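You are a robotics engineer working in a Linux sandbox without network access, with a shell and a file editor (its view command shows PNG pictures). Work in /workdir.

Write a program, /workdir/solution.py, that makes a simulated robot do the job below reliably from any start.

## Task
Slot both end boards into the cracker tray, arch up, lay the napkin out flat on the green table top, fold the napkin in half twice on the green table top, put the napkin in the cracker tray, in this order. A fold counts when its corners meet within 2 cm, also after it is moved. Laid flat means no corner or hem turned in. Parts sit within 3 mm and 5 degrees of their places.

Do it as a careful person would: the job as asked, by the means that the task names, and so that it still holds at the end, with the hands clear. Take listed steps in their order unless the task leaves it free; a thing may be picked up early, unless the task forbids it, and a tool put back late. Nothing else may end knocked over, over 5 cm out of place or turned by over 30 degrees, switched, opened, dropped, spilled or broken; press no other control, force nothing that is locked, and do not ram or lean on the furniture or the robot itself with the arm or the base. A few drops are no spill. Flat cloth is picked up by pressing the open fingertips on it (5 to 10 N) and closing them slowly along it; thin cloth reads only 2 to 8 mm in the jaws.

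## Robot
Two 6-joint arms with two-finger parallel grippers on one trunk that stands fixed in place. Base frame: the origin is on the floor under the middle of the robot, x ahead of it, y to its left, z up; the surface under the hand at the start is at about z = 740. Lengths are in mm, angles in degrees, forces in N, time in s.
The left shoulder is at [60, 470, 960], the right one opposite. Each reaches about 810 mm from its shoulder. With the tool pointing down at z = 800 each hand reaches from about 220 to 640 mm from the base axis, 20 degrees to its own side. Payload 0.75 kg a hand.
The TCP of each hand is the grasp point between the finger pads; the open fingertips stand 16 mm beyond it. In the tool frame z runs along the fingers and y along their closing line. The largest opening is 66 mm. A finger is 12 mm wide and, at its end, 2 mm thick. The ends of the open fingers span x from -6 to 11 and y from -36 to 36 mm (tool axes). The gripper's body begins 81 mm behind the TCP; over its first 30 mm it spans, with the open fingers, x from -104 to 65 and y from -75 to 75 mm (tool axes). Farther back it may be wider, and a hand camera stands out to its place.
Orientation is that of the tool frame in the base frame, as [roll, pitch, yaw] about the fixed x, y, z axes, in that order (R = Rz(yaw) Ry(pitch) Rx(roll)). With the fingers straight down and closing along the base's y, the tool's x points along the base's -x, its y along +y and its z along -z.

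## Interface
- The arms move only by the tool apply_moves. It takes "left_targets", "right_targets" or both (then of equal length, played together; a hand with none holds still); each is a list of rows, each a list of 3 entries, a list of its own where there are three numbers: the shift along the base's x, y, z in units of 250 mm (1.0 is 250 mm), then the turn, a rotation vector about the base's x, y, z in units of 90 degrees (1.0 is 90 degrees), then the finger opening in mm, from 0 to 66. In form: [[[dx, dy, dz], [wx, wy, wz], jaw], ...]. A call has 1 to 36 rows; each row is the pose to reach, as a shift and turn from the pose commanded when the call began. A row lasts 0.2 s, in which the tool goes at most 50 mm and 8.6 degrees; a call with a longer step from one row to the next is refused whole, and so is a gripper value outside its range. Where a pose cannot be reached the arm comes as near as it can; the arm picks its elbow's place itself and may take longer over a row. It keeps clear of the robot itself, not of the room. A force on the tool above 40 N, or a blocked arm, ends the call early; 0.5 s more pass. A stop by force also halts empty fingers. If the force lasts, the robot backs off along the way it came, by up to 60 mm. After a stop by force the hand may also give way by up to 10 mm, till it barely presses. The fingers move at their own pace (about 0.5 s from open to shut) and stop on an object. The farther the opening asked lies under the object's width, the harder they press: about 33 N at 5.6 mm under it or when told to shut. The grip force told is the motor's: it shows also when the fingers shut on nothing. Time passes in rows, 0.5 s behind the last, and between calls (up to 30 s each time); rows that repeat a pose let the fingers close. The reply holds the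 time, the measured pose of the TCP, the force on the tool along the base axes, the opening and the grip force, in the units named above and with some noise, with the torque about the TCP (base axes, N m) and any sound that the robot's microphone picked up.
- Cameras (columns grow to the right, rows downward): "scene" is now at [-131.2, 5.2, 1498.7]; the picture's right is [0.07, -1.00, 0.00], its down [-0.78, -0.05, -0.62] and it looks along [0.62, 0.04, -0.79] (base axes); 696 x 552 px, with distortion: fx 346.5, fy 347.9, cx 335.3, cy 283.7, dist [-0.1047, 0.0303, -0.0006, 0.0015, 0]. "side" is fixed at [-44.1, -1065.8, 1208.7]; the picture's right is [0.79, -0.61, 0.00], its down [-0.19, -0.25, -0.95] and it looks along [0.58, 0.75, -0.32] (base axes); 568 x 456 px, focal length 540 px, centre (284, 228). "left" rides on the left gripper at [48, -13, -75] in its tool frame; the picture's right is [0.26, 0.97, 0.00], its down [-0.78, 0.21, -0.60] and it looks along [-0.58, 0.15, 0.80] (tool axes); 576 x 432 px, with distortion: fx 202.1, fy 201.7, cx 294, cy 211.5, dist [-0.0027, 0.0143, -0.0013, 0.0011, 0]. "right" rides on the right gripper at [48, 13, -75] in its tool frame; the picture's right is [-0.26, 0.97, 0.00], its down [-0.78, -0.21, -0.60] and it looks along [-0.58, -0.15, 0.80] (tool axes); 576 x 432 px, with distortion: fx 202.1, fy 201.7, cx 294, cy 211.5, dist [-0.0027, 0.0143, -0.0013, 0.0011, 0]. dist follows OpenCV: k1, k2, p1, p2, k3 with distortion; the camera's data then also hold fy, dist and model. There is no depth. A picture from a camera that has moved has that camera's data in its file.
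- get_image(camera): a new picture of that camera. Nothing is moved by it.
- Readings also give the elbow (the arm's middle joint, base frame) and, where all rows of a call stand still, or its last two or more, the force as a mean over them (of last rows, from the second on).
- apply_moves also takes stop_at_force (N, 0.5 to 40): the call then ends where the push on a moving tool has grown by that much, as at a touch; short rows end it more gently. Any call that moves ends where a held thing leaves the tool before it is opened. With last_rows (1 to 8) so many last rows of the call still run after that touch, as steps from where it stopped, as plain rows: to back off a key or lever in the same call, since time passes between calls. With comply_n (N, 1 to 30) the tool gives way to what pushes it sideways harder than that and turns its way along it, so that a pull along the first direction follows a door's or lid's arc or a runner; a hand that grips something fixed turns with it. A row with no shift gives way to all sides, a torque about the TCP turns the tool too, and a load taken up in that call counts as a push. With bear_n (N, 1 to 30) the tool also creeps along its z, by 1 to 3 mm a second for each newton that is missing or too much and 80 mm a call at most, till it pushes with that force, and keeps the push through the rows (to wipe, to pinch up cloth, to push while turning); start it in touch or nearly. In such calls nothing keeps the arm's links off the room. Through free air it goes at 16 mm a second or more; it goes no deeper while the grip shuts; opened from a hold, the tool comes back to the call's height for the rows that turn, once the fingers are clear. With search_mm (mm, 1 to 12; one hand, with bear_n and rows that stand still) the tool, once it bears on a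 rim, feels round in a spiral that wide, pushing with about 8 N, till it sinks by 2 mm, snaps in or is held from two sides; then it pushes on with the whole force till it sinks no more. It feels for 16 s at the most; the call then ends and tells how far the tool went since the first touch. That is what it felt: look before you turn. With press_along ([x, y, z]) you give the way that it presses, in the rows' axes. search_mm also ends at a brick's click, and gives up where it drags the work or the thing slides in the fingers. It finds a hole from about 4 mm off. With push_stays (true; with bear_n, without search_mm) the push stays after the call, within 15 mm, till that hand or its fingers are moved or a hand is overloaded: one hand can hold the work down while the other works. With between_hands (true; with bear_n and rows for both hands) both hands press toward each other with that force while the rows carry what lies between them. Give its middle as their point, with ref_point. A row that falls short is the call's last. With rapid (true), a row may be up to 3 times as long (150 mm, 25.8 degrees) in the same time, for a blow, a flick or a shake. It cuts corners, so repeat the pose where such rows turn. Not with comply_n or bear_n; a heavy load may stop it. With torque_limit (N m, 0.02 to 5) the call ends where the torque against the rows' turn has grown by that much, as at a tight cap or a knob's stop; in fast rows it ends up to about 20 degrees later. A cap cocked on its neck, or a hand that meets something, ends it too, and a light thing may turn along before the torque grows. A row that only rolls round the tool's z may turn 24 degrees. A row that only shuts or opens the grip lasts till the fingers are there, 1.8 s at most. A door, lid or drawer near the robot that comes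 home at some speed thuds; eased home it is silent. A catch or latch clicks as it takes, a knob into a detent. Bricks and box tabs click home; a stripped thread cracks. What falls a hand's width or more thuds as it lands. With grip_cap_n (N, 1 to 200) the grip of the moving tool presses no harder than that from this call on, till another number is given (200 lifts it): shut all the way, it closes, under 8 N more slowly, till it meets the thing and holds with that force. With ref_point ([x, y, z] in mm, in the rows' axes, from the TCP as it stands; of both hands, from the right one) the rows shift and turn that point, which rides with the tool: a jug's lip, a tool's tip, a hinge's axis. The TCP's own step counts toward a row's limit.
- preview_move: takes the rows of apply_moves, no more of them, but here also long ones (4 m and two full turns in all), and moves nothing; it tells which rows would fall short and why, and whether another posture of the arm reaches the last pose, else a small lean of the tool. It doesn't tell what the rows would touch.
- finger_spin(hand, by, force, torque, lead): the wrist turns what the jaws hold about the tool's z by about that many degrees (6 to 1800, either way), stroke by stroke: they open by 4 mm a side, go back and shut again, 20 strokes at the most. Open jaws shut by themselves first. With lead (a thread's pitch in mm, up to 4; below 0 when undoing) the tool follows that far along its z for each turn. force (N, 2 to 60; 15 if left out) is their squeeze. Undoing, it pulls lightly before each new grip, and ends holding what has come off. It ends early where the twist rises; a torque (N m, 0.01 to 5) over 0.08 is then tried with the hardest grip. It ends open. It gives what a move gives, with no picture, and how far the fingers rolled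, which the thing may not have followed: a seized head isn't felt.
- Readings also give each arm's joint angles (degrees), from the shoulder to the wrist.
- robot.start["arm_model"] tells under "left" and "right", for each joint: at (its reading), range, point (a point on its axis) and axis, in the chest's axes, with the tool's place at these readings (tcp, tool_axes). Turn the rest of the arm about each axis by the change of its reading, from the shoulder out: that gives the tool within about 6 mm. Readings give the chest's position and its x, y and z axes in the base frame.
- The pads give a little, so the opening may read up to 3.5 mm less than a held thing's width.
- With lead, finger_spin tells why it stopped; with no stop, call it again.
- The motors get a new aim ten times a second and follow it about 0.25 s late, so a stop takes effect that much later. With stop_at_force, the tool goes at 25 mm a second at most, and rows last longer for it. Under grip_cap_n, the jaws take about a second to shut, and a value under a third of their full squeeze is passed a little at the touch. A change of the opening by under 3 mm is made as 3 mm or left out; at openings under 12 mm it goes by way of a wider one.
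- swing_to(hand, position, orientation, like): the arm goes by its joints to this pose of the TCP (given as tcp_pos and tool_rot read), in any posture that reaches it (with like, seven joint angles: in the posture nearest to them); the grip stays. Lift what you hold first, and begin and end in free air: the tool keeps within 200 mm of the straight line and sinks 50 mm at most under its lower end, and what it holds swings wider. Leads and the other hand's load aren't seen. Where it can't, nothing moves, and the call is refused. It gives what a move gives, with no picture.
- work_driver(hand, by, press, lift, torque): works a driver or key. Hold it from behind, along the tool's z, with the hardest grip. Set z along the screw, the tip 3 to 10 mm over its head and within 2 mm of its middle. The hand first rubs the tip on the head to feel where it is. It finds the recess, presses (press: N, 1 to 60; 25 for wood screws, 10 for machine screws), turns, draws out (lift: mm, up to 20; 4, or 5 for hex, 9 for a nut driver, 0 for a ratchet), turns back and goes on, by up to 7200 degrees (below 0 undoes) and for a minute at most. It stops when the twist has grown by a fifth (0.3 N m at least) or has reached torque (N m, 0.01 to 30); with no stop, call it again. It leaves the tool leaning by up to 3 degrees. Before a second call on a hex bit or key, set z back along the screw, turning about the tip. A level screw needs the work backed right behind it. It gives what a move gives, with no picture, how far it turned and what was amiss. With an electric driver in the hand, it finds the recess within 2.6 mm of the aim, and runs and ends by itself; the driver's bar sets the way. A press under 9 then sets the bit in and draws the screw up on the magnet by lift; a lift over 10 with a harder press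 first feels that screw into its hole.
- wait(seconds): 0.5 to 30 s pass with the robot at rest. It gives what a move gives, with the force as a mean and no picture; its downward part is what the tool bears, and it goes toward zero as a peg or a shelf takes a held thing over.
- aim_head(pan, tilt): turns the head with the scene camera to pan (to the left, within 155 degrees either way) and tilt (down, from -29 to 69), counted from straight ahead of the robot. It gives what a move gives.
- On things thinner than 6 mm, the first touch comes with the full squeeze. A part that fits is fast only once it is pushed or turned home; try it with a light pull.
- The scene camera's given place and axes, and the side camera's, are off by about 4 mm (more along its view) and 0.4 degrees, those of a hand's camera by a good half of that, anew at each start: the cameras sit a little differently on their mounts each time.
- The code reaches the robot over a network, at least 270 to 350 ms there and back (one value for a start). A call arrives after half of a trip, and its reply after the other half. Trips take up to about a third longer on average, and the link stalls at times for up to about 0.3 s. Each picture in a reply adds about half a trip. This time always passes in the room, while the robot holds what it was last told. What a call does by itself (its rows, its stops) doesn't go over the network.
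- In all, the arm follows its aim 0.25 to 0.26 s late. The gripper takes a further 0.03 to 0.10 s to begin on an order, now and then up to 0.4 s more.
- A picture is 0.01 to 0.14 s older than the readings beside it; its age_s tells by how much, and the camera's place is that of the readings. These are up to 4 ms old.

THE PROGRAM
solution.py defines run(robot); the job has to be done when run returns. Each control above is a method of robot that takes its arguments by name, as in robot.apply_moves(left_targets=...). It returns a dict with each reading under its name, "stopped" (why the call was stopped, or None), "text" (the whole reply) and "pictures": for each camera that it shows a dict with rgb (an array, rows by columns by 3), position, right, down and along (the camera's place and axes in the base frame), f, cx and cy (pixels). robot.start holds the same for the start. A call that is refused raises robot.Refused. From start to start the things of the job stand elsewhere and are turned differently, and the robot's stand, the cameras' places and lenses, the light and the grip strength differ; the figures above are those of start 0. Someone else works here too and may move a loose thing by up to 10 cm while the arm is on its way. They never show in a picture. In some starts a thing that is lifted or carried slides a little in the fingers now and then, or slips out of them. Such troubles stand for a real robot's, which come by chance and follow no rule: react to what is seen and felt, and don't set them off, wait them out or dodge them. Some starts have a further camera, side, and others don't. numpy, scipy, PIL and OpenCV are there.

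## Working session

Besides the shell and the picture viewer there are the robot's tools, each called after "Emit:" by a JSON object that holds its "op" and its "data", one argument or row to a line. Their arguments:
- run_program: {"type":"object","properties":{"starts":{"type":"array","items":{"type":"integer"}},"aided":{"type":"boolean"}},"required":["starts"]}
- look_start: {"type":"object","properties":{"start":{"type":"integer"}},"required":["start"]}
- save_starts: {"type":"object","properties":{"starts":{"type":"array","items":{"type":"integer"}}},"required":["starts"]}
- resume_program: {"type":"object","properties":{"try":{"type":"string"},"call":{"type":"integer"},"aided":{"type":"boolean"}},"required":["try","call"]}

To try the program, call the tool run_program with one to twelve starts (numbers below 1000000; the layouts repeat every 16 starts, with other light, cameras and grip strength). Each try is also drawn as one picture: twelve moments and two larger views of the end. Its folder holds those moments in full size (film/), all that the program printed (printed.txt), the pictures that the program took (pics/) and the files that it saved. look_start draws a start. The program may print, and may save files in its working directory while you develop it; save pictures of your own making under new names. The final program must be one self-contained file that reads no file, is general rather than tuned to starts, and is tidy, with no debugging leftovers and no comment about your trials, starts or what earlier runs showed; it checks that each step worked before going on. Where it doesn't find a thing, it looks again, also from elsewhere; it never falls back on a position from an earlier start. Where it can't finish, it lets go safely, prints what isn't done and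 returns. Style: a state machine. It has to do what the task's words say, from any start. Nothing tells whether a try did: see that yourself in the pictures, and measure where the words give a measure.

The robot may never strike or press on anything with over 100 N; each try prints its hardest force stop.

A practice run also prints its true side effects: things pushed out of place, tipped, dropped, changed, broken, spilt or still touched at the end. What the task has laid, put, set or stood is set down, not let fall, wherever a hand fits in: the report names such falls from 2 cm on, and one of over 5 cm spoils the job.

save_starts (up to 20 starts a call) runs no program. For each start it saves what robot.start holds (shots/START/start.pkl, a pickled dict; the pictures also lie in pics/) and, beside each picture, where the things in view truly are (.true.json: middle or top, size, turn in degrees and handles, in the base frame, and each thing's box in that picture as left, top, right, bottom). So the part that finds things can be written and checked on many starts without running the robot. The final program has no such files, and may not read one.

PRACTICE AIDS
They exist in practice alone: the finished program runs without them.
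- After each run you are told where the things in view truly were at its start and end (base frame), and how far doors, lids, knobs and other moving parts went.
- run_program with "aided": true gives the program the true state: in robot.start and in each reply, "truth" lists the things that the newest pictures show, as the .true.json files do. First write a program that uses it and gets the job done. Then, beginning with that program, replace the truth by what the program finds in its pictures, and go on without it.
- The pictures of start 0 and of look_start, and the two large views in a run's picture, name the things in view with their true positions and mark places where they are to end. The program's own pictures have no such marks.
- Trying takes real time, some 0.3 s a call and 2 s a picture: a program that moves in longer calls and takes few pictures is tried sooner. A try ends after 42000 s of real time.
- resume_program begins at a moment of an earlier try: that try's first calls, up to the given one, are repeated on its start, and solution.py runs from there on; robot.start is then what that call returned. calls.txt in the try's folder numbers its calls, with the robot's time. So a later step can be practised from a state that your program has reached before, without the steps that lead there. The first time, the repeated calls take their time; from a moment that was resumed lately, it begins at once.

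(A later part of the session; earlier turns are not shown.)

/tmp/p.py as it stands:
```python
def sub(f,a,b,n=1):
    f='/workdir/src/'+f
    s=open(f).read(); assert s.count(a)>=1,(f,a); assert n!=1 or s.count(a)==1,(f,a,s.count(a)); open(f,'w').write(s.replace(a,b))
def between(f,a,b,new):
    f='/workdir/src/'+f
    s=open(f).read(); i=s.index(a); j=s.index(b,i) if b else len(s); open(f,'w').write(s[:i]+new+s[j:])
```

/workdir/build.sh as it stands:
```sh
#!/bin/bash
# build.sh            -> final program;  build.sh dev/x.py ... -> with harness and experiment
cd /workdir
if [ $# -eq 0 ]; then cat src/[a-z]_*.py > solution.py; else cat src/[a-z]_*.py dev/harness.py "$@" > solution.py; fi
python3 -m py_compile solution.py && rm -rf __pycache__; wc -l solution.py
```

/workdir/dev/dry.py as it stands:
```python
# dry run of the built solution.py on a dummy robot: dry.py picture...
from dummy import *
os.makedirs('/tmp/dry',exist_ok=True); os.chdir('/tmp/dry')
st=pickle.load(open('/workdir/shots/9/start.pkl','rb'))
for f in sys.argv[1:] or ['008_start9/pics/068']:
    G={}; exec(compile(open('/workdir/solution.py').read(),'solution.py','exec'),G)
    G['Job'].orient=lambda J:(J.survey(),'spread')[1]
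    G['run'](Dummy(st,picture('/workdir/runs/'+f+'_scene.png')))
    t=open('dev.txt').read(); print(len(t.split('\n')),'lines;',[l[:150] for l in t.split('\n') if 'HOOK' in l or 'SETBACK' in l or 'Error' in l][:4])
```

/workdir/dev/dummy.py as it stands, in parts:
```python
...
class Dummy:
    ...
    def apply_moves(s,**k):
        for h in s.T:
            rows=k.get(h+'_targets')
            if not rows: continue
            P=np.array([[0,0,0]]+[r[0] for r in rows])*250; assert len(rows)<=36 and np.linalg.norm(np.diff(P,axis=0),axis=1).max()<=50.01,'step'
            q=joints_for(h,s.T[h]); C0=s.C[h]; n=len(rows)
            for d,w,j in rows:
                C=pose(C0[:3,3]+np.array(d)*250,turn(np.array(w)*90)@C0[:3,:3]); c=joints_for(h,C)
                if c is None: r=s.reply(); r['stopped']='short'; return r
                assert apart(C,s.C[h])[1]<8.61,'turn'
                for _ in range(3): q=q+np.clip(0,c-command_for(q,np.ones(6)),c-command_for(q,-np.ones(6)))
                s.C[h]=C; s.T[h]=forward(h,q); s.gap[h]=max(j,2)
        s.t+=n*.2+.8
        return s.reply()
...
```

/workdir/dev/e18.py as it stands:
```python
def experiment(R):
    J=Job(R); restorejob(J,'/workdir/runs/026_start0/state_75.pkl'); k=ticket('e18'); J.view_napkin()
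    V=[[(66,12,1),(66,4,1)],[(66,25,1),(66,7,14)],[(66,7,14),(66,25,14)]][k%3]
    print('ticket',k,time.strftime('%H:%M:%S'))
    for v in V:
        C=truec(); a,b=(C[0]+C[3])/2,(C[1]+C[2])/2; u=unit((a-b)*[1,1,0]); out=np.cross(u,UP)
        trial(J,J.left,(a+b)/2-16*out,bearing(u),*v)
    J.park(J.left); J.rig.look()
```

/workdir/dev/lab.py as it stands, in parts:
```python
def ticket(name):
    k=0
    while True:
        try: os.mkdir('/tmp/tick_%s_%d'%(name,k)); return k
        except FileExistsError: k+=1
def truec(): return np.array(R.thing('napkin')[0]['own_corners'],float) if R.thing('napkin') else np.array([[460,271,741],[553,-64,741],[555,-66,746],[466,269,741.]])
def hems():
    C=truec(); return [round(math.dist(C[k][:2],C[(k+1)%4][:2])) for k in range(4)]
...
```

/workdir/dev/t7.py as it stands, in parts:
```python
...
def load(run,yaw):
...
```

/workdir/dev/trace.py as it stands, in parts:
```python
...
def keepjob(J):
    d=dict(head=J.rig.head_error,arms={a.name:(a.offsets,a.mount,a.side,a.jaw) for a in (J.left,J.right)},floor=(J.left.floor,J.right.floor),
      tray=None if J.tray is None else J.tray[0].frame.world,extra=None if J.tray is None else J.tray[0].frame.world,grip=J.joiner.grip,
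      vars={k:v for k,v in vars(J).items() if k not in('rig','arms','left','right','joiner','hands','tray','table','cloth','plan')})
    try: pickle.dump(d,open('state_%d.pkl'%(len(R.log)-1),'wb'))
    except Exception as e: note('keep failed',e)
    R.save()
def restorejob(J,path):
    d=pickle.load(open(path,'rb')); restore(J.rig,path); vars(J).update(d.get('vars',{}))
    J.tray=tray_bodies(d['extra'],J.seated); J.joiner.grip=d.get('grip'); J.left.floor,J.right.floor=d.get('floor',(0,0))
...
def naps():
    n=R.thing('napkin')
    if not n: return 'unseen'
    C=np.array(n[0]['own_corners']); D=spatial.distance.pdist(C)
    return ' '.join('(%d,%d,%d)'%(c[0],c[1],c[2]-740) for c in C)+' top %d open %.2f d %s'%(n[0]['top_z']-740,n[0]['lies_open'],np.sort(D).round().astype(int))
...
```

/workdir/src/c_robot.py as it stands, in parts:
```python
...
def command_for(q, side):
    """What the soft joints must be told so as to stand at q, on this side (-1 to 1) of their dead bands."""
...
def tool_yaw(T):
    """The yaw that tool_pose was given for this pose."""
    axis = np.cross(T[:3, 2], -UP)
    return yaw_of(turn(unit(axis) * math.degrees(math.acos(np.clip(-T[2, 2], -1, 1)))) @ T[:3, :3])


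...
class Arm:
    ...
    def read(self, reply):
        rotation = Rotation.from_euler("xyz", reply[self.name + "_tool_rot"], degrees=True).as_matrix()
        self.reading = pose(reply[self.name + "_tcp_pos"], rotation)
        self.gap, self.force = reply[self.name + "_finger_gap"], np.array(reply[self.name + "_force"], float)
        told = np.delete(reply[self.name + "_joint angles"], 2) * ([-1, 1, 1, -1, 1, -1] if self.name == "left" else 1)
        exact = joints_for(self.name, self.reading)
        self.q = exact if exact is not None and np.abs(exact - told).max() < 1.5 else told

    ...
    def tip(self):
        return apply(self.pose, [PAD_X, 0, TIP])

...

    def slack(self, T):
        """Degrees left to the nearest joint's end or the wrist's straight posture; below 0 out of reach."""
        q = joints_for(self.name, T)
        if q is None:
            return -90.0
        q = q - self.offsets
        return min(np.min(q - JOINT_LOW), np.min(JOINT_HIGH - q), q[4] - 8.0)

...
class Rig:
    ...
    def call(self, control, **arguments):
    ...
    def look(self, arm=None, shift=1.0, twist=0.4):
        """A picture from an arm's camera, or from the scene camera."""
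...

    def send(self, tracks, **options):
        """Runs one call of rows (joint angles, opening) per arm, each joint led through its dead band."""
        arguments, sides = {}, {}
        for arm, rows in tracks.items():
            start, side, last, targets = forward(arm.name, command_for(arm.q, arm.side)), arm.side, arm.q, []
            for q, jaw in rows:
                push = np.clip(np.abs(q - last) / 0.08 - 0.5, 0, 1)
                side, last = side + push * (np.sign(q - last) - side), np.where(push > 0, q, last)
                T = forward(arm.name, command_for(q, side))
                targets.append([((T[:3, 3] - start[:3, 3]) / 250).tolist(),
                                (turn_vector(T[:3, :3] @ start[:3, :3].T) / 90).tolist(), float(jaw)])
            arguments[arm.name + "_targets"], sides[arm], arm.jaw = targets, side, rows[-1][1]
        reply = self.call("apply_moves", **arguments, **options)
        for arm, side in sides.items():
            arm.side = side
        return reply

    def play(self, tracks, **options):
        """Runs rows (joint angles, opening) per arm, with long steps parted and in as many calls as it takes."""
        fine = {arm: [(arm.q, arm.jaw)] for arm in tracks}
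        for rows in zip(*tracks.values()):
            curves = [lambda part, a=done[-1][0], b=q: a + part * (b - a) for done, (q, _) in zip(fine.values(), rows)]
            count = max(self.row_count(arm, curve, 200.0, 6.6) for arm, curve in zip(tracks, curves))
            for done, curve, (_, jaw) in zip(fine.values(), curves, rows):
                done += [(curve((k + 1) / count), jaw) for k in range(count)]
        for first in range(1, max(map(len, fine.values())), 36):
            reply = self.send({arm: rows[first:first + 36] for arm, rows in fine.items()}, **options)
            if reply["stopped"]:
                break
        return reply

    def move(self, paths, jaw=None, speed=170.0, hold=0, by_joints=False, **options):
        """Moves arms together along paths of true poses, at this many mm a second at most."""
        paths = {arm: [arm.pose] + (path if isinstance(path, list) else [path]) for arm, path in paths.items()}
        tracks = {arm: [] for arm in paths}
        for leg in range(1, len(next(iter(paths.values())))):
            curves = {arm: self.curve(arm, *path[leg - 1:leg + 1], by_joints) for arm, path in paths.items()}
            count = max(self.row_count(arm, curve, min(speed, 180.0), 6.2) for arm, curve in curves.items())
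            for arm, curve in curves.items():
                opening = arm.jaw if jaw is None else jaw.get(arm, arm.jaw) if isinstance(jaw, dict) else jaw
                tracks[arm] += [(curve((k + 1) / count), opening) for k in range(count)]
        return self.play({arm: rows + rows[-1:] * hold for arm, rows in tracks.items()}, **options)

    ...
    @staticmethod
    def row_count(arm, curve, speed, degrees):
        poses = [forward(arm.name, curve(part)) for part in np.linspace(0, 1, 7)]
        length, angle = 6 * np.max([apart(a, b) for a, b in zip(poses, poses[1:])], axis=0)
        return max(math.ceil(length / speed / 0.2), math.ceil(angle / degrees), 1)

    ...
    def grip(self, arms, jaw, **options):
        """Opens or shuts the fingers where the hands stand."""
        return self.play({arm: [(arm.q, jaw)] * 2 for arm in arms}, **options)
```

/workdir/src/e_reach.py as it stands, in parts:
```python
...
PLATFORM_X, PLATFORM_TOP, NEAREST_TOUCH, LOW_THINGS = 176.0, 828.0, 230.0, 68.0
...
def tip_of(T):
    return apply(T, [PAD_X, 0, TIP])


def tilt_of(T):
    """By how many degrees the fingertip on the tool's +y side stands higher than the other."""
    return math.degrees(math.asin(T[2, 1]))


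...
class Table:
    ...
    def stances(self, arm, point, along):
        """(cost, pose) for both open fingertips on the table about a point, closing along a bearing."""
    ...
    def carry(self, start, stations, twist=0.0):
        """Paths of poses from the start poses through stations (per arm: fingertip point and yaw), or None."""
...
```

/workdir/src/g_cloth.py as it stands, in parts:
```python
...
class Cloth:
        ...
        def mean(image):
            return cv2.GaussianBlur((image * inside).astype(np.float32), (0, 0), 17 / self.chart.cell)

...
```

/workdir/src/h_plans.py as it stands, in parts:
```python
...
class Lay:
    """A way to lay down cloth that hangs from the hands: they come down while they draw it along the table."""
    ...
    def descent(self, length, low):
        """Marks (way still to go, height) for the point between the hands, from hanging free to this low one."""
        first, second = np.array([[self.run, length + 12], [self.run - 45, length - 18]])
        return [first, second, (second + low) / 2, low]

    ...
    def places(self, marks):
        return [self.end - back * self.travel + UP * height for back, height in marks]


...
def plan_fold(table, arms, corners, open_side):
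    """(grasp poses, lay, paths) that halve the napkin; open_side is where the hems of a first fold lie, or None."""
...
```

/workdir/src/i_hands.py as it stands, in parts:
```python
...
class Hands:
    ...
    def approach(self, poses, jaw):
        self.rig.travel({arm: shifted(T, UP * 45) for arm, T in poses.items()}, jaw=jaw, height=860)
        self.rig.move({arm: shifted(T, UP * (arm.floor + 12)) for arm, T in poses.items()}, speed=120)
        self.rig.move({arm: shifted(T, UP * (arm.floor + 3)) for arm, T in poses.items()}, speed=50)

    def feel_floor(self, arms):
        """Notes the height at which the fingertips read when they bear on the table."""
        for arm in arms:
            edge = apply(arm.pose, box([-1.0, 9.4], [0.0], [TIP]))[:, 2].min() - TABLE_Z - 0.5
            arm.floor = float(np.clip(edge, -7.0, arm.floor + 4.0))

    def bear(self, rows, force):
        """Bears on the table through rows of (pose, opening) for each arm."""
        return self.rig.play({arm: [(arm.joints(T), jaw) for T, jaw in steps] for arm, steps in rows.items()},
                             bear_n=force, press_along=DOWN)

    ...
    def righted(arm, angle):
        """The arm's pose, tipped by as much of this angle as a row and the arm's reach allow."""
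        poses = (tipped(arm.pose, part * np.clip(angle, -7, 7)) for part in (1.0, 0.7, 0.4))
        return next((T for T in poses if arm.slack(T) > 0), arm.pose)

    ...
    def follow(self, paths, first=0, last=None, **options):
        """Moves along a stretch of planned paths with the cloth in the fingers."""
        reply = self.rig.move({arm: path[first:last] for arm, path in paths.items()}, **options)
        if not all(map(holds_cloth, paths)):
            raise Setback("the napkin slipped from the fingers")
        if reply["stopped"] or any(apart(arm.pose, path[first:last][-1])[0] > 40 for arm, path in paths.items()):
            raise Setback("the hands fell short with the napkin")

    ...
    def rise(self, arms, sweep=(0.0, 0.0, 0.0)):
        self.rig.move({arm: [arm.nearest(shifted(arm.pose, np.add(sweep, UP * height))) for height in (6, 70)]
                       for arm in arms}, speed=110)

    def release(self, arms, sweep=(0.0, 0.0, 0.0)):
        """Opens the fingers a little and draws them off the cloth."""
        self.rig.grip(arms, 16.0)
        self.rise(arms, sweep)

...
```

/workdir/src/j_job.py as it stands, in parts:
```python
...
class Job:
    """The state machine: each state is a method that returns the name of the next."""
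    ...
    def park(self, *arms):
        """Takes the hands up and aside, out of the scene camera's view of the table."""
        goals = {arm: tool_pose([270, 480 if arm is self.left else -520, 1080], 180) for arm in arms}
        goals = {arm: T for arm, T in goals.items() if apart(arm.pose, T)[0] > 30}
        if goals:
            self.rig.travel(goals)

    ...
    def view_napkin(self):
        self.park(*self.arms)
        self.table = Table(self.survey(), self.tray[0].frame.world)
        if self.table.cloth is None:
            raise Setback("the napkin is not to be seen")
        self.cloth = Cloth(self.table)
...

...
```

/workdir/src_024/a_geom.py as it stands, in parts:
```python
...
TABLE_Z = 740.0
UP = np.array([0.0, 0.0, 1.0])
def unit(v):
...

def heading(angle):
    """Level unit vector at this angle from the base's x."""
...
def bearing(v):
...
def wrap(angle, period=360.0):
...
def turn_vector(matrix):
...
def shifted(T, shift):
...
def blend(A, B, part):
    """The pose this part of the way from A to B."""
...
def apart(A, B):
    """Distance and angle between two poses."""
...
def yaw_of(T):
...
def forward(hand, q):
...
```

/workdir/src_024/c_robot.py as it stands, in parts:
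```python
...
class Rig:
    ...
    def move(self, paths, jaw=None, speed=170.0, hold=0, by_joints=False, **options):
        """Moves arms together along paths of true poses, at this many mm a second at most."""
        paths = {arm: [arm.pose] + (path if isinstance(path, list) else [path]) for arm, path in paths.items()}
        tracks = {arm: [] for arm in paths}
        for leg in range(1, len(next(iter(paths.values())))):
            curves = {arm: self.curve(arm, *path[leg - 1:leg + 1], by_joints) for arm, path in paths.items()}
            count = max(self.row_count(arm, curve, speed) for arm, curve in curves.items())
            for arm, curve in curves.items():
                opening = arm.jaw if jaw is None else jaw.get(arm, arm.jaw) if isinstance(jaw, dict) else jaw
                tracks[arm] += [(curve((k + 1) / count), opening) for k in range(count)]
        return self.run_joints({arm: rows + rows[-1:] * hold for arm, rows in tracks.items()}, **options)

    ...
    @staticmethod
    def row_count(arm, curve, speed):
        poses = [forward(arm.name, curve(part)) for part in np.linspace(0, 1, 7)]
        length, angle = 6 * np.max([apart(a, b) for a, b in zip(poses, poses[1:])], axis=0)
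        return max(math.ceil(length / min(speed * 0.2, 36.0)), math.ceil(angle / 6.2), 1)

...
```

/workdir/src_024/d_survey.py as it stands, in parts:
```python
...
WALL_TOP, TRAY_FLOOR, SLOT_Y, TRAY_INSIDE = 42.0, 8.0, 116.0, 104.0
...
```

```bash
cd /workdir/dev; sed -i "s/<=50.01,'step'/<=50.01,('step',np.linalg.norm(np.diff(P,axis=0),axis=1).round(),s.reply()[h+'_joint angles'].round(),s.T[h][:3,3].round())/" dummy.py; python3 dry.py 026_start0/pics/093 >/dev/null; tail -3 /tmp/dry/dev.txt | cut -c1-400;  head -12 /tmp/dry/dev.txt | cut -c1-200; rm -rf /tmp/tick_*
```

```text
                                                           ^^^^^^^^^^^^^^^^^^^^^^^^^^^^^^^^^^^^^^^^^^^^^^^^^^^^^^^^^^^^^^^^^^^^^^^
AssertionError: ('step', array([25.,  0.,  0.,  0.,  0.,  0., 52., 29.]), array([43., 49.,  0., 56., -9., 69., 56.]), array([498.,  99., 834.]))

[2 t4 r1] VIEW unseen
[2 t4 r1]    cloth [[398, -102], [565, -62], [471, 276], [314, 224]] len [172. 350. 166. 336.] blunt [1. 6. 7. 1.] rag [ 1.  5. 10.  9.] area 0.50 skew 5 flaws 21.8
[8 t16 r1] TRIAL gap 66 F 12 rows 1 dip 0: hems [348, 3, 347, 6] -> [348, 3, 347, 6] -> [348, 3, 347, 6] gap 2.0/2.0 unseen
[11 t21 r1] undone unseen
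[11 t21 r1] Traceback (most recent call last):
  File "solution.py", line 2087, in run
    try: experiment(R)
         ~~~~~~~~~~^^^
  File "solution.py", line 2191, in experiment
    trial(J,J.left,(a+b)/2-16*out,bearing(u),*v)
    ~~~~~^^^^^^^^^^^^^^^^^^^^^^^^^^^^^^^^^^^^^^^
  File "solution.py", line 2172, in trial
```

```bash
cd /workdir; python3 - <<'E'
exec(open('/tmp/p.py').read())
between('c_robot.py','    def send(','    def move(','''    def play(self, tracks, **options):
        """Runs rows (joint angles, opening) per arm, with long steps parted and in as many calls as it takes."""
        commands = {arm: [(forward(arm.name, command_for(arm.q, arm.side)), arm.jaw)] for arm in tracks}
        for rows in zip(*[arm.lead(rows) for arm, rows in tracks.items()]):
            count = math.ceil(max(np.max(np.divide(apart(done[-1][0], T), [48.0, 8.3]), initial=0.1)
                                  for done, (T, _) in zip(commands.values(), rows)))
            for done, (T, jaw) in zip(commands.values(), rows):
                done += [(blend(done[-1][0], T, (k + 1) / count), jaw) for k in range(count)]
        for first in range(0, max(map(len, commands.values())) - 1, 36):
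            parts = {arm: rows[first:first + 37] for arm, rows in commands.items()}
            reply = self.call("apply_moves", **options, **{arm.name + "_targets": [
                [((T[:3, 3] - start[:3, 3]) / 250).tolist(), (turn_vector(T[:3, :3] @ start[:3, :3].T) / 90).tolist(), float(jaw)]
                for T, jaw in rows] for arm, ((start, _), *rows) in parts.items()})
            for arm, rows in parts.items():
                arm.jaw = rows[-1][1]
            if reply["stopped"] or any(apart(arm.reading, rows[-1][0])[0] > 70 for arm, rows in parts.items()):
                break
        return reply

''')
sub('c_robot.py','self.row_count(arm, curve, min(speed, 180.0), 6.2) for','self.row_count(arm, curve, speed) for')
sub('c_robot.py','def row_count(arm, curve, speed, degrees):','def row_count(arm, curve, speed):')
sub('c_robot.py','math.ceil(length / speed / 0.2), math.ceil(angle / degrees), 1)','math.ceil(length / min(speed * 0.2, 36.0)), math.ceil(angle / 6.2), 1)')
sub('c_robot.py','''    def slack(self, T):''','''    def lead(self, rows):
        """The poses to command for rows of (joint angles, opening), each joint led through its dead band."""
        last, commands = self.q, []
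        for q, jaw in rows:
            push = np.clip(np.abs(q - last) / 0.08 - 0.5, 0, 1)
            self.side, last = self.side + push * (np.sign(q - last) - self.side), np.where(push > 0, q, last)
            commands.append((forward(self.name, command_for(q, self.side)), jaw))
        return commands

    def slack(self, T):''')
E
./build.sh dev/trace.py dev/lab.py dev/e18.py; cd dev; python3 dry.py 026_start0/pics/093 2>&1 | tail -5; rm -rf /tmp/tick_*
```

```text
2189 solution.py
ticket 0 06:21:21
gap 66 F 12 rows 1 dip 0: hems [348, 3, 347, 6] -> [348, 3, 347, 6] -> [348, 3, 347, 6] gap 2.0/2.0
gap 66 F 4 rows 1 dip 0: hems [348, 3, 347, 6] -> [348, 3, 347, 6] -> [348, 3, 347, 6] gap 2.0/2.0
calls 22 sim 40 real 1
7 lines; []
```

Emit:
{"op": "resume_program", "data": {
  "try": "026_start0",
  "call": 75,
  "aided": true
}}

```text
start 0: the program ran to its end; ended at 271 s after 21 calls; force stops 0; side effects: none; picture: runs/027_start0/film.png
truly, at the start (base frame, mm): cracker tray middle [418.0, -350.0, 761.0], turned -8.0 degrees; end board middle [612.0, -293.0, 775.0], turned -100.0 degrees; end board middle [655.0, -301.0, 775.0], turned -100.0 degrees; napkin middle [425.0, 376.0, 759.0], its own corners [[376.0, 390.0, 740.0], [350.0, 308.0, 741.0], [526.0, 376.0, 741.0], [437.0, 501.0, 741.0]], 28% lying open; green table top top [595.0, 40.0, 740.0], turned -90.0 degrees; cracker tray top [418.0, -350.0, 748.0], turned -8.0 degrees; pineapple pulp bundle middle [365.0, -740.0, 763.0], turned -90.0 degrees; small saucer middle [365.0, -740.0, 748.0], turned -90.0 degrees; juice glass middle [345.0, -855.0, 765.0], turned -90.0 degrees; wooden piston middle [400.0, -635.0, 763.0], turned -90.0 degrees; perforated sleeve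 middle [535.0, -665.0, 775.0], turned -90.0 degrees; juice pan middle [519.0, -815.0, 753.0], turned -90.0 degrees; press frame middle [472.0, -1040.0, 858.0], turned -90.0 degrees
truly, at the end (base frame, mm): cracker tray middle [418.0, -350.0, 761.0], turned -8.0 degrees; end board middle [612.0, -293.0, 775.0], turned -100.0 degrees; end board middle [655.0, -301.0, 775.0], turned -100.0 degrees; napkin middle [460.0, 97.0, 745.0], its own corners [[495.0, 264.0, 741.0], [588.0, 4.0, 741.0], [593.0, -10.0, 746.0], [518.0, 247.0, 741.0]], 46% lying open; green table top top [595.0, 40.0, 740.0], turned -90.0 degrees; cracker tray top [418.0, -350.0, 748.0], turned -8.0 degrees; wooden piston middle [400.0, -635.0, 763.0], turned -90.0 degrees; pineapple pulp bundle middle [365.0, -740.0, 763.0], turned -90.0 degrees; small saucer middle [365.0, -740.0, 748.0], turned -90.0 degrees; perforated sleeve middle [535.0, -665.0, 775.0], turned -90.0 degrees
ticket 0 06:37:37
gap 66 F 12 rows 1 dip 0: hems [348, 3, 347, 6] -> [297, 21, 264, 20] -> [270, 19, 236, 22] gap 3.2/3.0
gap 66 F 4 rows 1 dip 0: hems [283, 8, 271, 20] -> [221, 14, 216, 21] -> [223, 15, 216, 25] gap 7.2/7.0
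calls 21 sim 270 real 247
```

Emit:
{"op": "resume_program", "data": {
  "try": "026_start0",
  "call": 75,
  "aided": true
}}

```text
start 0: the program ran to its end; ended at 280 s after 22 calls; force stops 0; side effects: none; picture: runs/028_start0/film.png
truly, at the start (base frame, mm): cracker tray middle [418.0, -350.0, 761.0], turned -8.0 degrees; end board middle [612.0, -293.0, 775.0], turned -100.0 degrees; end board middle [655.0, -301.0, 775.0], turned -100.0 degrees; napkin middle [425.0, 376.0, 759.0], its own corners [[376.0, 390.0, 740.0], [350.0, 308.0, 741.0], [526.0, 376.0, 741.0], [437.0, 501.0, 741.0]], 28% lying open; green table top top [595.0, 40.0, 740.0], turned -90.0 degrees; cracker tray top [418.0, -350.0, 748.0], turned -8.0 degrees; pineapple pulp bundle middle [365.0, -740.0, 763.0], turned -90.0 degrees; small saucer middle [365.0, -740.0, 748.0], turned -90.0 degrees; juice glass middle [345.0, -855.0, 765.0], turned -90.0 degrees; wooden piston middle [400.0, -635.0, 763.0], turned -90.0 degrees; perforated sleeve middle [535.0, -665.0, 775.0], turned -90.0 degrees; juice pan middle [519.0, -815.0, 753.0], turned -90.0 degrees; press frame middle [472.0, -1040.0, 858.0], turned -90.0 degrees
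truly, at the end (base frame, mm): cracker tray middle [418.0, -350.0, 761.0], turned -8.0 degrees; end board middle [612.0, -293.0, 775.0], turned -100.0 degrees; end board middle [655.0, -301.0, 775.0], turned -100.0 degrees; napkin middle [465.0, 79.0, 743.0], its own corners [[504.0, 260.0, 741.0], [571.0, -69.0, 741.0], [592.0, -46.0, 746.0], [525.0, 247.0, 741.0]], 50% lying open; green table top top [595.0, 40.0, 740.0], turned -90.0 degrees; cracker tray top [418.0, -350.0, 748.0], turned -8.0 degrees; wooden piston middle [400.0, -635.0, 763.0], turned -90.0 degrees; pineapple pulp bundle middle [365.0, -740.0, 763.0], turned -90.0 degrees; small saucer middle [365.0, -740.0, 748.0], turned -90.0 degrees; perforated sleeve middle [535.0, -665.0, 775.0], turned -90.0 degrees
ticket 1 06:42:35
gap 66 F 25 rows 1 dip 0: hems [348, 3, 347, 6] -> [298, 39, 262, 10] -> [289, 36, 250, 13] gap 3.4/3.0
gap 66 F 7 rows 14 dip 0: hems [337, 28, 306, 19] -> [299, 38, 255, 26] -> [277, 37, 229, 28] gap 3.4/3.2
calls 22 sim 279 real 341
```

```bash
cd /workdir; cat >> dev/lab.py <<'E'
def six(): return np.round([math.dist(truec()[a],truec()[b]) for a,b in ((0,1),(2,3),(0,3),(1,2),(0,2),(1,3))]).astype(int).tolist()
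def take2(H,poses,gap,force,closing):
    H.approach(poses,gap)
    H.bear({arm:[(arm.pose,gap)]*3 for arm in poses},force)
    H.bear({arm:[(L,gap)]*3+[(L,g) for g in np.linspace(gap,0,closing+1)[1:]] for arm in poses for L in [H.righted(arm,-1.3*tilt_of(arm.pose))]},force)
    H.feel_floor(poses); out='pinch %s %s'%(six()[:4],[a.gap for a in poses])
    H.follow({arm: [shifted(arm.pose, UP * 30 + (arm.tip - tip_of(T)) * [1, 1, 0])] for arm, T in poses.items()}, speed=80)
    return out
E
cat > dev/e19.py <<'E'
def experiment(R):
    J=Job(R); restorejob(J,'/workdir/runs/026_start0/state_75.pkl'); k=ticket('e19'); J.view_napkin()
    v=[(66,4,1),(66,4,14),(66,12,14),(56,4,14)][k%4]
    poses, lay, paths = plan_fold(J.table, J.arms, J.cloth.corners, J.open_sides[0])
    print(v,take2(J.hands,poses,*v))
    J.hands.follow(paths, 0, -4, speed=130, hold=3); print('air',naps()[:75],[a.gap for a in poses]); J.rig.look()
    J.hands.follow(paths, -4, None, speed=110); J.hands.release(paths, 14 * lay.travel)
    J.view_napkin(); print('end',six(),naps()[:95]); keepjob(J)
E
./build.sh dev/trace.py dev/lab.py dev/e19.py; cd dev; python3 dry.py 026_start0/pics/093 2>&1 | tail -5; rm -rf /tmp/tick_*
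```

```text
2197 solution.py
(66, 4, 1) pinch [348, 347, 6, 6] [2, 2]
air unseen [2, 2]
end [348, 347, 6, 6, 350, 344] unseen
calls 15 sim 36 real 4
10 lines; []
```

Emit:
{"op": "resume_program", "data": {
  "try": "026_start0",
  "call": 75,
  "aided": true
}}

```text
start 0: the program ran to its end; ended at 255 s after 14 calls; force stops 0; side effects: none; picture: runs/029_start0/film.png
truly, at the start (base frame, mm): cracker tray middle [418.0, -350.0, 761.0], turned -8.0 degrees; end board middle [612.0, -293.0, 775.0], turned -100.0 degrees; end board middle [655.0, -301.0, 775.0], turned -100.0 degrees; napkin middle [425.0, 376.0, 759.0], its own corners [[376.0, 390.0, 740.0], [350.0, 308.0, 741.0], [526.0, 376.0, 741.0], [437.0, 501.0, 741.0]], 28% lying open; green table top top [595.0, 40.0, 740.0], turned -90.0 degrees; cracker tray top [418.0, -350.0, 748.0], turned -8.0 degrees; pineapple pulp bundle middle [365.0, -740.0, 763.0], turned -90.0 degrees; small saucer middle [365.0, -740.0, 748.0], turned -90.0 degrees; juice glass middle [345.0, -855.0, 765.0], turned -90.0 degrees; wooden piston middle [400.0, -635.0, 763.0], turned -90.0 degrees; perforated sleeve middle [535.0, -665.0, 775.0], turned -90.0 degrees; juice pan middle [519.0, -815.0, 753.0], turned -90.0 degrees; press frame middle [472.0, -1040.0, 858.0], turned -90.0 degrees
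truly, at the end (base frame, mm): cracker tray middle [418.0, -350.0, 761.0], turned -8.0 degrees; end board middle [612.0, -293.0, 775.0], turned -100.0 degrees; end board middle [655.0, -301.0, 775.0], turned -100.0 degrees; napkin middle [366.0, 24.0, 746.0], its own corners [[396.0, -61.0, 741.0], [380.0, -97.0, 748.0], [487.0, -31.0, 744.0], [477.0, -14.0, 741.0]], 30% lying open; green table top top [595.0, 40.0, 740.0], turned -90.0 degrees; cracker tray top [418.0, -350.0, 748.0], turned -8.0 degrees; wooden piston middle [400.0, -635.0, 763.0], turned -90.0 degrees; pineapple pulp bundle middle [365.0, -740.0, 763.0], turned -90.0 degrees; small saucer middle [365.0, -740.0, 748.0], turned -90.0 degrees; perforated sleeve middle [535.0, -665.0, 775.0], turned -90.0 degrees
(66, 4, 1) pinch [303, 295, 11, 5] [11.0, 2.5]
air (387,-67,1) (398,-107,1) (511,-133,17) (504,-119,30) top 193 open 0.14 d [  [10.8, 2.5]
end [40, 20, 94, 126, 96, 128] (396,-61,1) (380,-97,8) (487,-31,4) (477,-14,1) top 32 open 0.30 d [ 20  40  94  96 126 128]
calls 14 sim 255 real 211
```

Emit:
{"op": "resume_program", "data": {
  "try": "026_start0",
  "call": 75,
  "aided": true
}}

```text
start 0: the program ran to its end; ended at 264 s after 14 calls; force stops 0; side effects: none; picture: runs/030_start0/film.png
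truly, at the start (base frame, mm): cracker tray middle [418.0, -350.0, 761.0], turned -8.0 degrees; end board middle [612.0, -293.0, 775.0], turned -100.0 degrees; end board middle [655.0, -301.0, 775.0], turned -100.0 degrees; napkin middle [425.0, 376.0, 759.0], its own corners [[376.0, 390.0, 740.0], [350.0, 308.0, 741.0], [526.0, 376.0, 741.0], [437.0, 501.0, 741.0]], 28% lying open; green table top top [595.0, 40.0, 740.0], turned -90.0 degrees; cracker tray top [418.0, -350.0, 748.0], turned -8.0 degrees; pineapple pulp bundle middle [365.0, -740.0, 763.0], turned -90.0 degrees; small saucer middle [365.0, -740.0, 748.0], turned -90.0 degrees; juice glass middle [345.0, -855.0, 765.0], turned -90.0 degrees; wooden piston middle [400.0, -635.0, 763.0], turned -90.0 degrees; perforated sleeve middle [535.0, -665.0, 775.0], turned -90.0 degrees; juice pan middle [519.0, -815.0, 753.0], turned -90.0 degrees; press frame middle [472.0, -1040.0, 858.0], turned -90.0 degrees
truly, at the end (base frame, mm): cracker tray middle [418.0, -350.0, 761.0], turned -8.0 degrees; end board middle [612.0, -293.0, 775.0], turned -100.0 degrees; end board middle [655.0, -301.0, 775.0], turned -100.0 degrees; napkin middle [353.0, 2.0, 748.0], its own corners [[311.0, 6.0, 741.0], [283.0, -138.0, 741.0], [500.0, -23.0, 744.0], [462.0, -3.0, 741.0]], 34% lying open; green table top top [595.0, 40.0, 740.0], turned -90.0 degrees; cracker tray top [418.0, -350.0, 748.0], turned -8.0 degrees; wooden piston middle [400.0, -635.0, 763.0], turned -90.0 degrees; pineapple pulp bundle middle [365.0, -740.0, 763.0], turned -90.0 degrees; small saucer middle [365.0, -740.0, 748.0], turned -90.0 degrees; perforated sleeve middle [535.0, -665.0, 775.0], turned -90.0 degrees
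(66, 4, 14) pinch [304, 297, 10, 5] [11.2, 11.6]
air (318,-53,1) (398,-189,1) (526,-137,17) (518,-124,30) top 184 open 0.16 d [  [11.0, 11.4]
end [147, 43, 151, 246, 191, 224] (311,6,1) (283,-138,1) (500,-23,4) (462,-3,1) top 41 open 0.34 d [ 43 147 151 191 224 246]
calls 14 sim 263 real 380
```

Emit:
{"op": "resume_program", "data": {
  "try": "026_start0",
  "call": 75,
  "aided": true
}}

```text
start 0: the program ran to its end; ended at 267 s after 14 calls; force stops 0; side effects: none; picture: runs/031_start0/film.png
truly, at the start (base frame, mm): cracker tray middle [418.0, -350.0, 761.0], turned -8.0 degrees; end board middle [612.0, -293.0, 775.0], turned -100.0 degrees; end board middle [655.0, -301.0, 775.0], turned -100.0 degrees; napkin middle [425.0, 376.0, 759.0], its own corners [[376.0, 390.0, 740.0], [350.0, 308.0, 741.0], [526.0, 376.0, 741.0], [437.0, 501.0, 741.0]], 28% lying open; green table top top [595.0, 40.0, 740.0], turned -90.0 degrees; cracker tray top [418.0, -350.0, 748.0], turned -8.0 degrees; pineapple pulp bundle middle [365.0, -740.0, 763.0], turned -90.0 degrees; small saucer middle [365.0, -740.0, 748.0], turned -90.0 degrees; juice glass middle [345.0, -855.0, 765.0], turned -90.0 degrees; wooden piston middle [400.0, -635.0, 763.0], turned -90.0 degrees; perforated sleeve middle [535.0, -665.0, 775.0], turned -90.0 degrees; juice pan middle [519.0, -815.0, 753.0], turned -90.0 degrees; press frame middle [472.0, -1040.0, 858.0], turned -90.0 degrees
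truly, at the end (base frame, mm): cracker tray middle [418.0, -350.0, 761.0], turned -8.0 degrees; end board middle [612.0, -293.0, 775.0], turned -100.0 degrees; end board middle [655.0, -301.0, 775.0], turned -100.0 degrees; napkin middle [389.0, 40.0, 744.0], its own corners [[476.0, -30.0, 741.0], [491.0, -26.0, 741.0], [505.0, -5.0, 745.0], [487.0, 3.0, 741.0]], 28% lying open; green table top top [595.0, 40.0, 740.0], turned -90.0 degrees; cracker tray top [418.0, -350.0, 748.0], turned -8.0 degrees; wooden piston middle [400.0, -635.0, 763.0], turned -90.0 degrees; pineapple pulp bundle middle [365.0, -740.0, 763.0], turned -90.0 degrees; small saucer middle [365.0, -740.0, 748.0], turned -90.0 degrees; perforated sleeve middle [535.0, -665.0, 775.0], turned -90.0 degrees
(66, 12, 14) pinch [303, 276, 15, 20] [6.8, 12.0]
air (516,-142,17) (532,-149,26) (552,-142,41) (525,-141,35) top 194 open 0.08 d [3.2, 11.4]
end [16, 20, 35, 26, 38, 29] (476,-30,1) (491,-26,1) (505,-5,5) (487,3,1) top 27 open 0.28 d [16 20 26 29 35 38]
calls 14 sim 266 real 460
```

```bash
cd /workdir
cat > dev/e20.py <<'E'
def experiment(R):
    J=Job(R); restorejob(J,'/workdir/runs/026_start0/state_75.pkl'); k=ticket('e20'); J.view_napkin(); H=J.hands; arm=J.left
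    def place(part,inset):
        C=truec(); a,b=(C[0]+C[3])/2,(C[1]+C[2])/2; u=unit((a-b)*[1,1,0]); out=np.cross(u,UP); return b+(a-b)*part-inset*out,u,out
    def show(tag): print(tag,hems()[::2],'gap',arm.gap,'z %.1f'%(arm.tip[2]-740),'F %.0f'%arm.force[2]); J.rig.look(arm)
    p,u,out=place(0.5,16)
    T=min((o for o in J.table.stances(arm,p,bearing(u)) if o[1][:3,0]@out>0),key=lambda o:o[0])[1]
    H.approach({arm:T},66); H.bear({arm:[(arm.pose,66)]*3},4); show('bear')
    L=H.righted(arm,-1.3*tilt_of(arm.pose))
    H.bear({arm:[(L,66)]*3+[(L,40)]},4); show('40')
    H.bear({arm:[(arm.pose,20)]},4); show('20')
    H.bear({arm:[(arm.pose,0)]},4); show('0')
    P=arm.pose
    J.rig.move({arm:shifted(P,UP*4)},jaw=18,speed=50,hold=1); show('reopen')
    J.rig.grip([arm],0); show('reshut')
    J.rig.move({arm:shifted(P,UP*40)},speed=80,hold=1); show('40 up')
    J.rig.move({arm:shifted(P,UP*110)},speed=80,hold=1); show('110 up')
E
./build.sh dev/trace.py dev/lab.py dev/e20.py; cd dev; python3 dry.py 026_start0/pics/093 2>&1 | tail -3; rm -rf /tmp/tick_*
```

```text
2206 solution.py
110 up [348, 347] gap 2 z 115.4 F 0
calls 21 sim 25 real 1
3 lines; []
```

Emit:
{"op": "resume_program", "data": {
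  "try": "026_start0",
  "call": 75,
  "aided": true
}}

```text
start 0: the program ran to its end; ended at 250 s after 20 calls; force stops 0; side effects: party napkin is still touched; picture: runs/032_start0/film.png
truly, at the start (base frame, mm): cracker tray middle [418.0, -350.0, 761.0], turned -8.0 degrees; end board middle [612.0, -293.0, 775.0], turned -100.0 degrees; end board middle [655.0, -301.0, 775.0], turned -100.0 degrees; napkin middle [425.0, 376.0, 759.0], its own corners [[376.0, 390.0, 740.0], [350.0, 308.0, 741.0], [526.0, 376.0, 741.0], [437.0, 501.0, 741.0]], 28% lying open; green table top top [595.0, 40.0, 740.0], turned -90.0 degrees; cracker tray top [418.0, -350.0, 748.0], turned -8.0 degrees; pineapple pulp bundle middle [365.0, -740.0, 763.0], turned -90.0 degrees; small saucer middle [365.0, -740.0, 748.0], turned -90.0 degrees; juice glass middle [345.0, -855.0, 765.0], turned -90.0 degrees; wooden piston middle [400.0, -635.0, 763.0], turned -90.0 degrees; perforated sleeve middle [535.0, -665.0, 775.0], turned -90.0 degrees; juice pan middle [519.0, -815.0, 753.0], turned -90.0 degrees; press frame middle [472.0, -1040.0, 858.0], turned -90.0 degrees
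truly, at the end (base frame, mm): cracker tray middle [418.0, -350.0, 761.0], turned -8.0 degrees; end board middle [612.0, -293.0, 775.0], turned -100.0 degrees; end board middle [655.0, -301.0, 775.0], turned -100.0 degrees; napkin middle [460.0, 84.0, 781.0], its own corners [[534.0, 184.0, 741.0], [570.0, 37.0, 741.0], [573.0, 41.0, 746.0], [545.0, 158.0, 746.0]], 30% lying open; green table top top [595.0, 40.0, 740.0], turned -90.0 degrees; cracker tray top [418.0, -350.0, 748.0], turned -8.0 degrees; leaflet middle [762.0, 117.0, 873.0], turned -90.0 degrees; wooden piston middle [400.0, -635.0, 763.0], turned -90.0 degrees; pineapple pulp bundle middle [365.0, -740.0, 763.0], turned -90.0 degrees; small saucer middle [365.0, -740.0, 748.0], turned -90.0 degrees; perforated sleeve middle [535.0, -665.0, 775.0], turned -90.0 degrees; board rack middle [634.0, -297.0, 749.0], turned -100.0 degrees
bear [347, 345] gap 65.5 z 4.0 F 7
40 [318, 316] gap 37.8 z 4.0 F 5
20 [297, 289] gap 18.8 z 4.1 F 6
0 [298, 281] gap 3.2 z 4.2 F 7
reopen [311, 296] gap 18.2 z 5.7 F -3
reshut [305, 276] gap 2.9 z 6.8 F 0
40 up [289, 258] gap 2.9 z 39.2 F -3
110 up [151, 120] gap 2.9 z 113.3 F -3
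calls 20 sim 249 real 211
```

```bash
cd /workdir; cat > dev/hc.py <<'E'
# hand-camera crops of a run: hc.py run_dir hand [n per row]
import cv2,numpy as np,glob,sys
fs=sorted(glob.glob('/workdir/runs/%s/pics/*_%s.png'%(sys.argv[1],sys.argv[2])))[1:]
n=int(sys.argv[3]) if len(sys.argv)>3 else 4
ims=[cv2.resize(cv2.imread(f)[60:290,150:440],None,fx=1.45,fy=1.45,interpolation=cv2.INTER_CUBIC) for f in fs]
ims+=[ims[0]*0]*(-len(ims)%n)
cv2.imwrite('/workdir/v/a.png',np.vstack([np.hstack(ims[k:k+n]) for k in range(0,len(ims),n)])); print(len(fs))
E
python3 dev/hc.py 032_start0 left
```

```text
7
```

View /workdir/v/a.png

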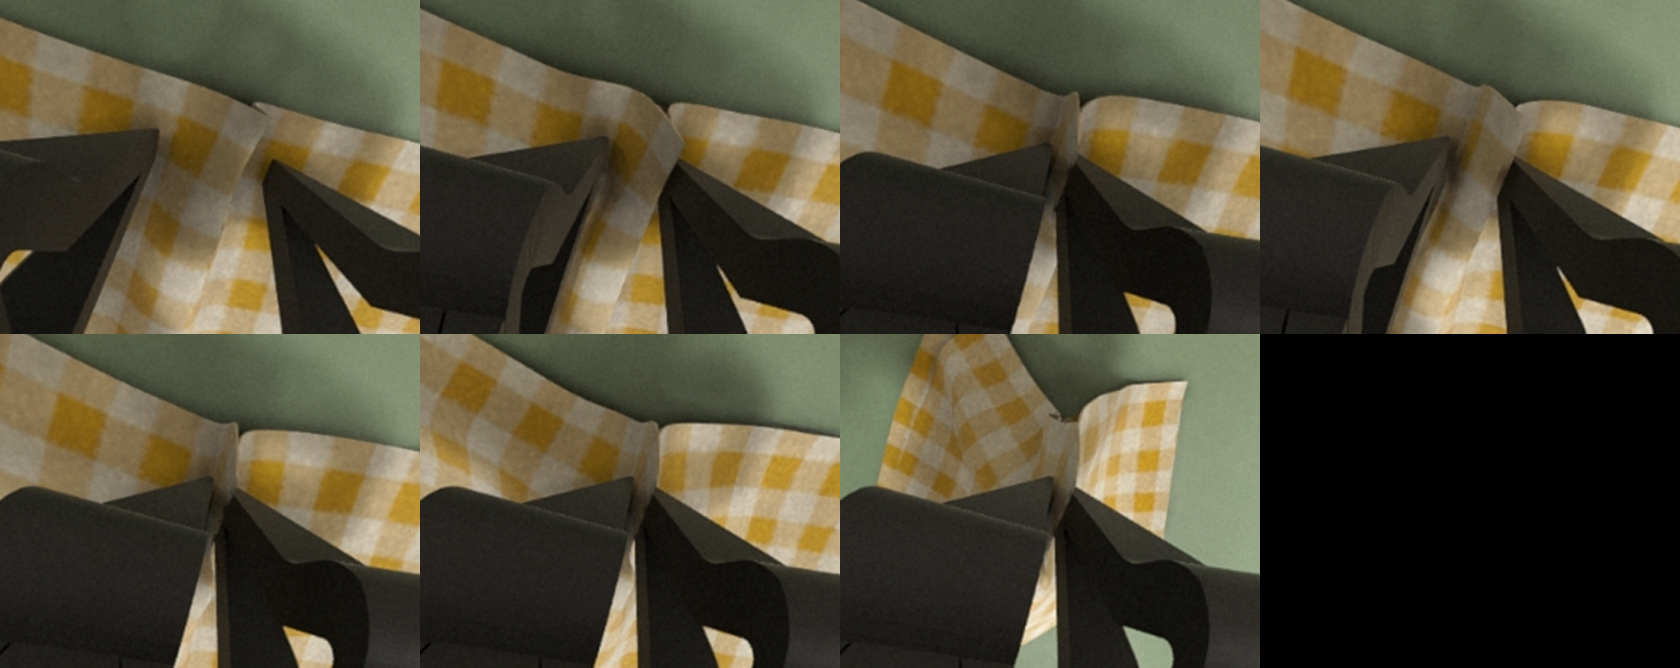

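```bash
cd /workdir; python3 - <<'E'
import re,glob
out=[]
for f in sorted(glob.glob('runs/02[56]_start*/dev.txt')):
    L=open(f).read().split('\n')
    for i,l in enumerate(L):
        if '] pinch' in l:
            g=re.findall(r'gap ([\d.]+)',l); n=[m for m in L[i+1:i+8] if '] follow' in m]
            if n and '] follow' in L[i+1]:
                g2=re.findall(r'gap ([\d.]+)',n[0]); g3=re.findall(r'gap ([\d.]+)',n[1]) if len(n)>1 else g2
                out+=list(zip(g,g2,g3))
print(len(out)); print(' '.join('/'.join(o) for o in out if float(o[0])>2.7))
import pickle
for r in ('029','030','031'):
    L=pickle.load(open('runs/%s_start0/log.pkl'%r,'rb'))
    print([(e[2]['left_finger_gap'],e[2]['left_grasp_force'],e[2]['right_finger_gap'],e[2]['right_grasp_force'],round(e[2]['left_tcp_pos'][2],1)) for e in L if 'left_finger_gap' in e[2]][-7:-2])
E
```

```text
214
2.9/2.5/2.5 6.5/1.9/1.9 4.6/1.7/1.9 6.3/1.7/1.7 8.0/2.1/2.1 3.0/2.7/2.7 7.6/1.9/1.9 7.6/2.3/2.3 6.8/1.9/1.9 4.2/2.3/2.3 3.8/1.9/1.9 3.8/1.9/1.9 6.1/1.6/1.6 4.6/1.3/1.3 5.9/2.0/2.0 3.0/3.0/3.0 5.9/1.7/1.7 8.6/8.3/8.3 3.6/3.2/3.2 7.6/1.8/1.8 7.9/1.8/1.8 4.3/1.8/1.8 6.8/2.3/2.3 7.4/2.0/2.0 6.0/2.1/2.1 4.5/1.8/1.8 7.5/2.7/2.7 6.0/1.8/1.8 4.2/2.0/2.0 4.0/1.8/1.8 7.0/1.8/1.8 3.2/3.2/3.0 6.7/2.3/2.3 6.3/1.9/1.9 2.9/2.7/2.7 4.6/1.9/1.9 6.5/2.1/1.9 5.9/2.3/2.3 3.5/2.8/2.4 8.0/1.8/1.8 3.1/2.8/2.8 3.1/2.2/2.2 3.1/2.9/2.9 8.4/1.8/1.8 3.1/2.7/2.7 3.0/1.9/1.7 3.4/2.3/2.3 3.0/2.3/2.3 6.1/1.8/1.8 5.4/1.8/1.8 7.2/1.8/1.8 4.3/4.3/4.3 7.9/1.9/1.9 4.5/1.6/1.6 8.2/1.9/1.9 3.9/2.2/2.2 8.2/1.7/1.7 4.3/1.7/1.7 4.3/2.5/2.5 5.0/2.9/2.9 7.9/1.4/1.4 4.0/1.8/1.8 4.0/2.2/2.2 6.8/2.2/2.2 4.3/4.0/4.0 4.3/1.8/1.8 2.9/2.7/2.7 4.3/2.0/2.0 3.2/1.6/1.4 7.6/2.0/2.0 3.0/1.8/1.8 6.6/1.8/1.8 4.2/1.8/1.8 4.2/2.1/2.1 4.5/1.8/1.8 3.3/3.0/3.0 6.8/2.0/2.0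 8.1/2.2/2.2 7.0/2.2/2.2 8.8/2.0/2.2 8.1/2.0/2.0 6.2/2.4/2.4 2.8/1.8/1.8 4.5/1.4/1.4 3.3/2.0/2.0 4.2/1.8/1.8 4.6/1.8/1.8 7.5/1.8/1.8 3.3/2.0/2.0 6.5/2.0/2.0 3.1/2.4/2.4 3.1/2.0/2.0 3.1/2.0/2.0
[(11.0, 33.2, 2.5, 28.7, 759.5), (10.8, 33.2, 2.5, 28.4, 782.5), (10.8, 32.9, 2.5, 29.0, 914.3), (10.8, 32.9, 2.7, 29.4, 760.6), (16.3, 0.1, 15.8, 0.1, 760.6)]
[(11.2, 30.2, 11.6, 27.2, 759.5), (11.0, 30.8, 11.4, 27.0, 783.4), (11.0, 30.2, 11.4, 27.1, 913.6), (11.0, 30.5, 11.4, 26.7, 761.0), (16.1, 0.0, 16.3, 0.0, 762.0)]
[(6.8, 16.6, 12.0, 30.0, 759.4), (3.2, 4.7, 11.4, 28.0, 770.5), (3.2, 4.5, 11.4, 28.6, 915.8), (4.4, 7.8, 11.4, 28.4, 764.4), (16.1, 0.0, 16.3, 0.0, 762.8)]
```

```bash
cd /workdir
cat >> dev/lab.py <<'E'
def take3(H,poses,force=4,gap=66,mid=22,rise=0):
    H.approach(poses,gap)
    H.bear({arm:[(arm.pose,gap)]*3 for arm in poses},force)
    H.bear({arm:[(L,gap)]*3+[(L,mid)] for arm in poses for L in [H.righted(arm,-1.3*tilt_of(arm.pose))]},force)
    H.feel_floor(poses); out='mid %s'%(six()[:4],)
    if rise:
        H.rig.move({a:shifted(a.pose,UP*rise) for a in poses},speed=50,hold=1); H.rig.grip(poses,0)
    else: H.bear({arm:[(arm.pose,0.0)] for arm in poses},force)
    out+=' shut %s %s'%(six()[:4],[a.gap for a in poses])
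    for k in range(2):
        jam=[a for a in poses if a.gap>9]
        if not jam: break
        H.rig.move({a:shifted(a.pose,UP*3) for a in jam},jaw=18,speed=50,hold=1); H.rig.grip(jam,0)
        out+=' again %s %s'%(six()[:4],[a.gap for a in poses])
    H.follow({arm: [shifted(arm.pose, UP * 30 + (arm.tip - tip_of(T)) * [1, 1, 0])] for arm, T in poses.items()}, speed=80)
    return out
def hang_stow(J,inward):
    table,arm,tray=J.table,J.right,J.tray[0].frame.world; T=arm.pose; start=tip_of(T); plans=[]; L=205; high=TABLE_Z+LOW_THINGS+L+25
    for diagonal in yaw_of(tray) + np.array([45, 135, 225, 315]):
        lay = Lay(tray[:3, 3] + heading(diagonal) * 100, diagonal - 90, 1, 235)
        course = [place + UP * TRAY_FLOOR for place in lay.places(lay.descent(L,(14,18))+[(0,8)])]
        over = np.array([course[0][0], course[0][1], high]); top = np.array([start[0], start[1], high]) + inward * 70
        swing = wrap(diagonal + 180 - bearing(inward))
        for swing in (swing, swing - 360 * np.sign(swing))[:1 + (abs(swing) > 120)]:
            marks = [(start + UP * 30, 0), (top, 0)] + [(top + part * (over - top), part) for part in (0.33, 0.67, 1)]
            paths = table.carry({arm: T}, [{arm: (place + UP * arm.floor, tool_yaw(T) + part * swing)} for place, part in marks + [(place, 1) for place in course]], 20)
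            if paths: plans.append((abs(swing) / 120 + 8 * (1 + paths[arm][-1][2, 2]), lay, paths))
    _,lay,paths=min(plans,key=lambda p:p[0]); H=J.hands
    H.follow(paths,0,2,speed=110,hold=2); print('hang',six(),naps()[:62],arm.gap); J.rig.look()
    H.follow(paths,2,-4,speed=120,hold=3); J.rig.look(); H.follow(paths,-4,None,speed=100); H.release(paths,10*lay.travel)
    J.park(*J.arms); J.rig.look(); print('tray',six(),naps()[:85])
E
cat > dev/e21.py <<'E'
def experiment(R):
    J=Job(R); restorejob(J,'/workdir/runs/026_start0/state_75.pkl'); k=ticket('e21'); J.view_napkin(); H=J.hands
    v=[dict(),dict(rise=7)][k%2]
    poses, lay, paths = plan_fold(J.table, J.arms, J.cloth.corners, J.open_sides[0])
    print(v,take3(H,poses,**v))
    H.follow(paths, 0, -4, speed=130, hold=3); print('air',naps()[:62],[a.gap for a in poses]); J.rig.look()
    H.follow(paths, -4, None, speed=110); J.rig.grip(poses,16.0); H.rise([J.left],14*lay.travel); J.park(J.left); J.rig.look(); J.rig.look(J.right)
    print('end',six(),naps()[:80]); keepjob(J)
    J.rig.grip([J.right],0); print('regrip',J.right.gap)
    hang_stow(J,unit((truec().mean(axis=0)-J.right.tip)*[1,1,0]))
E
./build.sh dev/trace.py dev/lab.py dev/e21.py; cd dev; python3 dry.py 026_start0/pics/093 2>&1 | tail -8; rm -rf /tmp/tick_*
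```

```text
2230 solution.py
{} mid [348, 347, 6, 6] shut [348, 347, 6, 6] [2, 2]
air unseen [2, 2]
end [348, 347, 6, 6, 350, 344] unseen
regrip 2
hang [348, 347, 6, 6, 350, 344] unseen 2
tray [348, 347, 6, 6, 350, 344] unseen
calls 27 sim 58 real 4
11 lines; []
```

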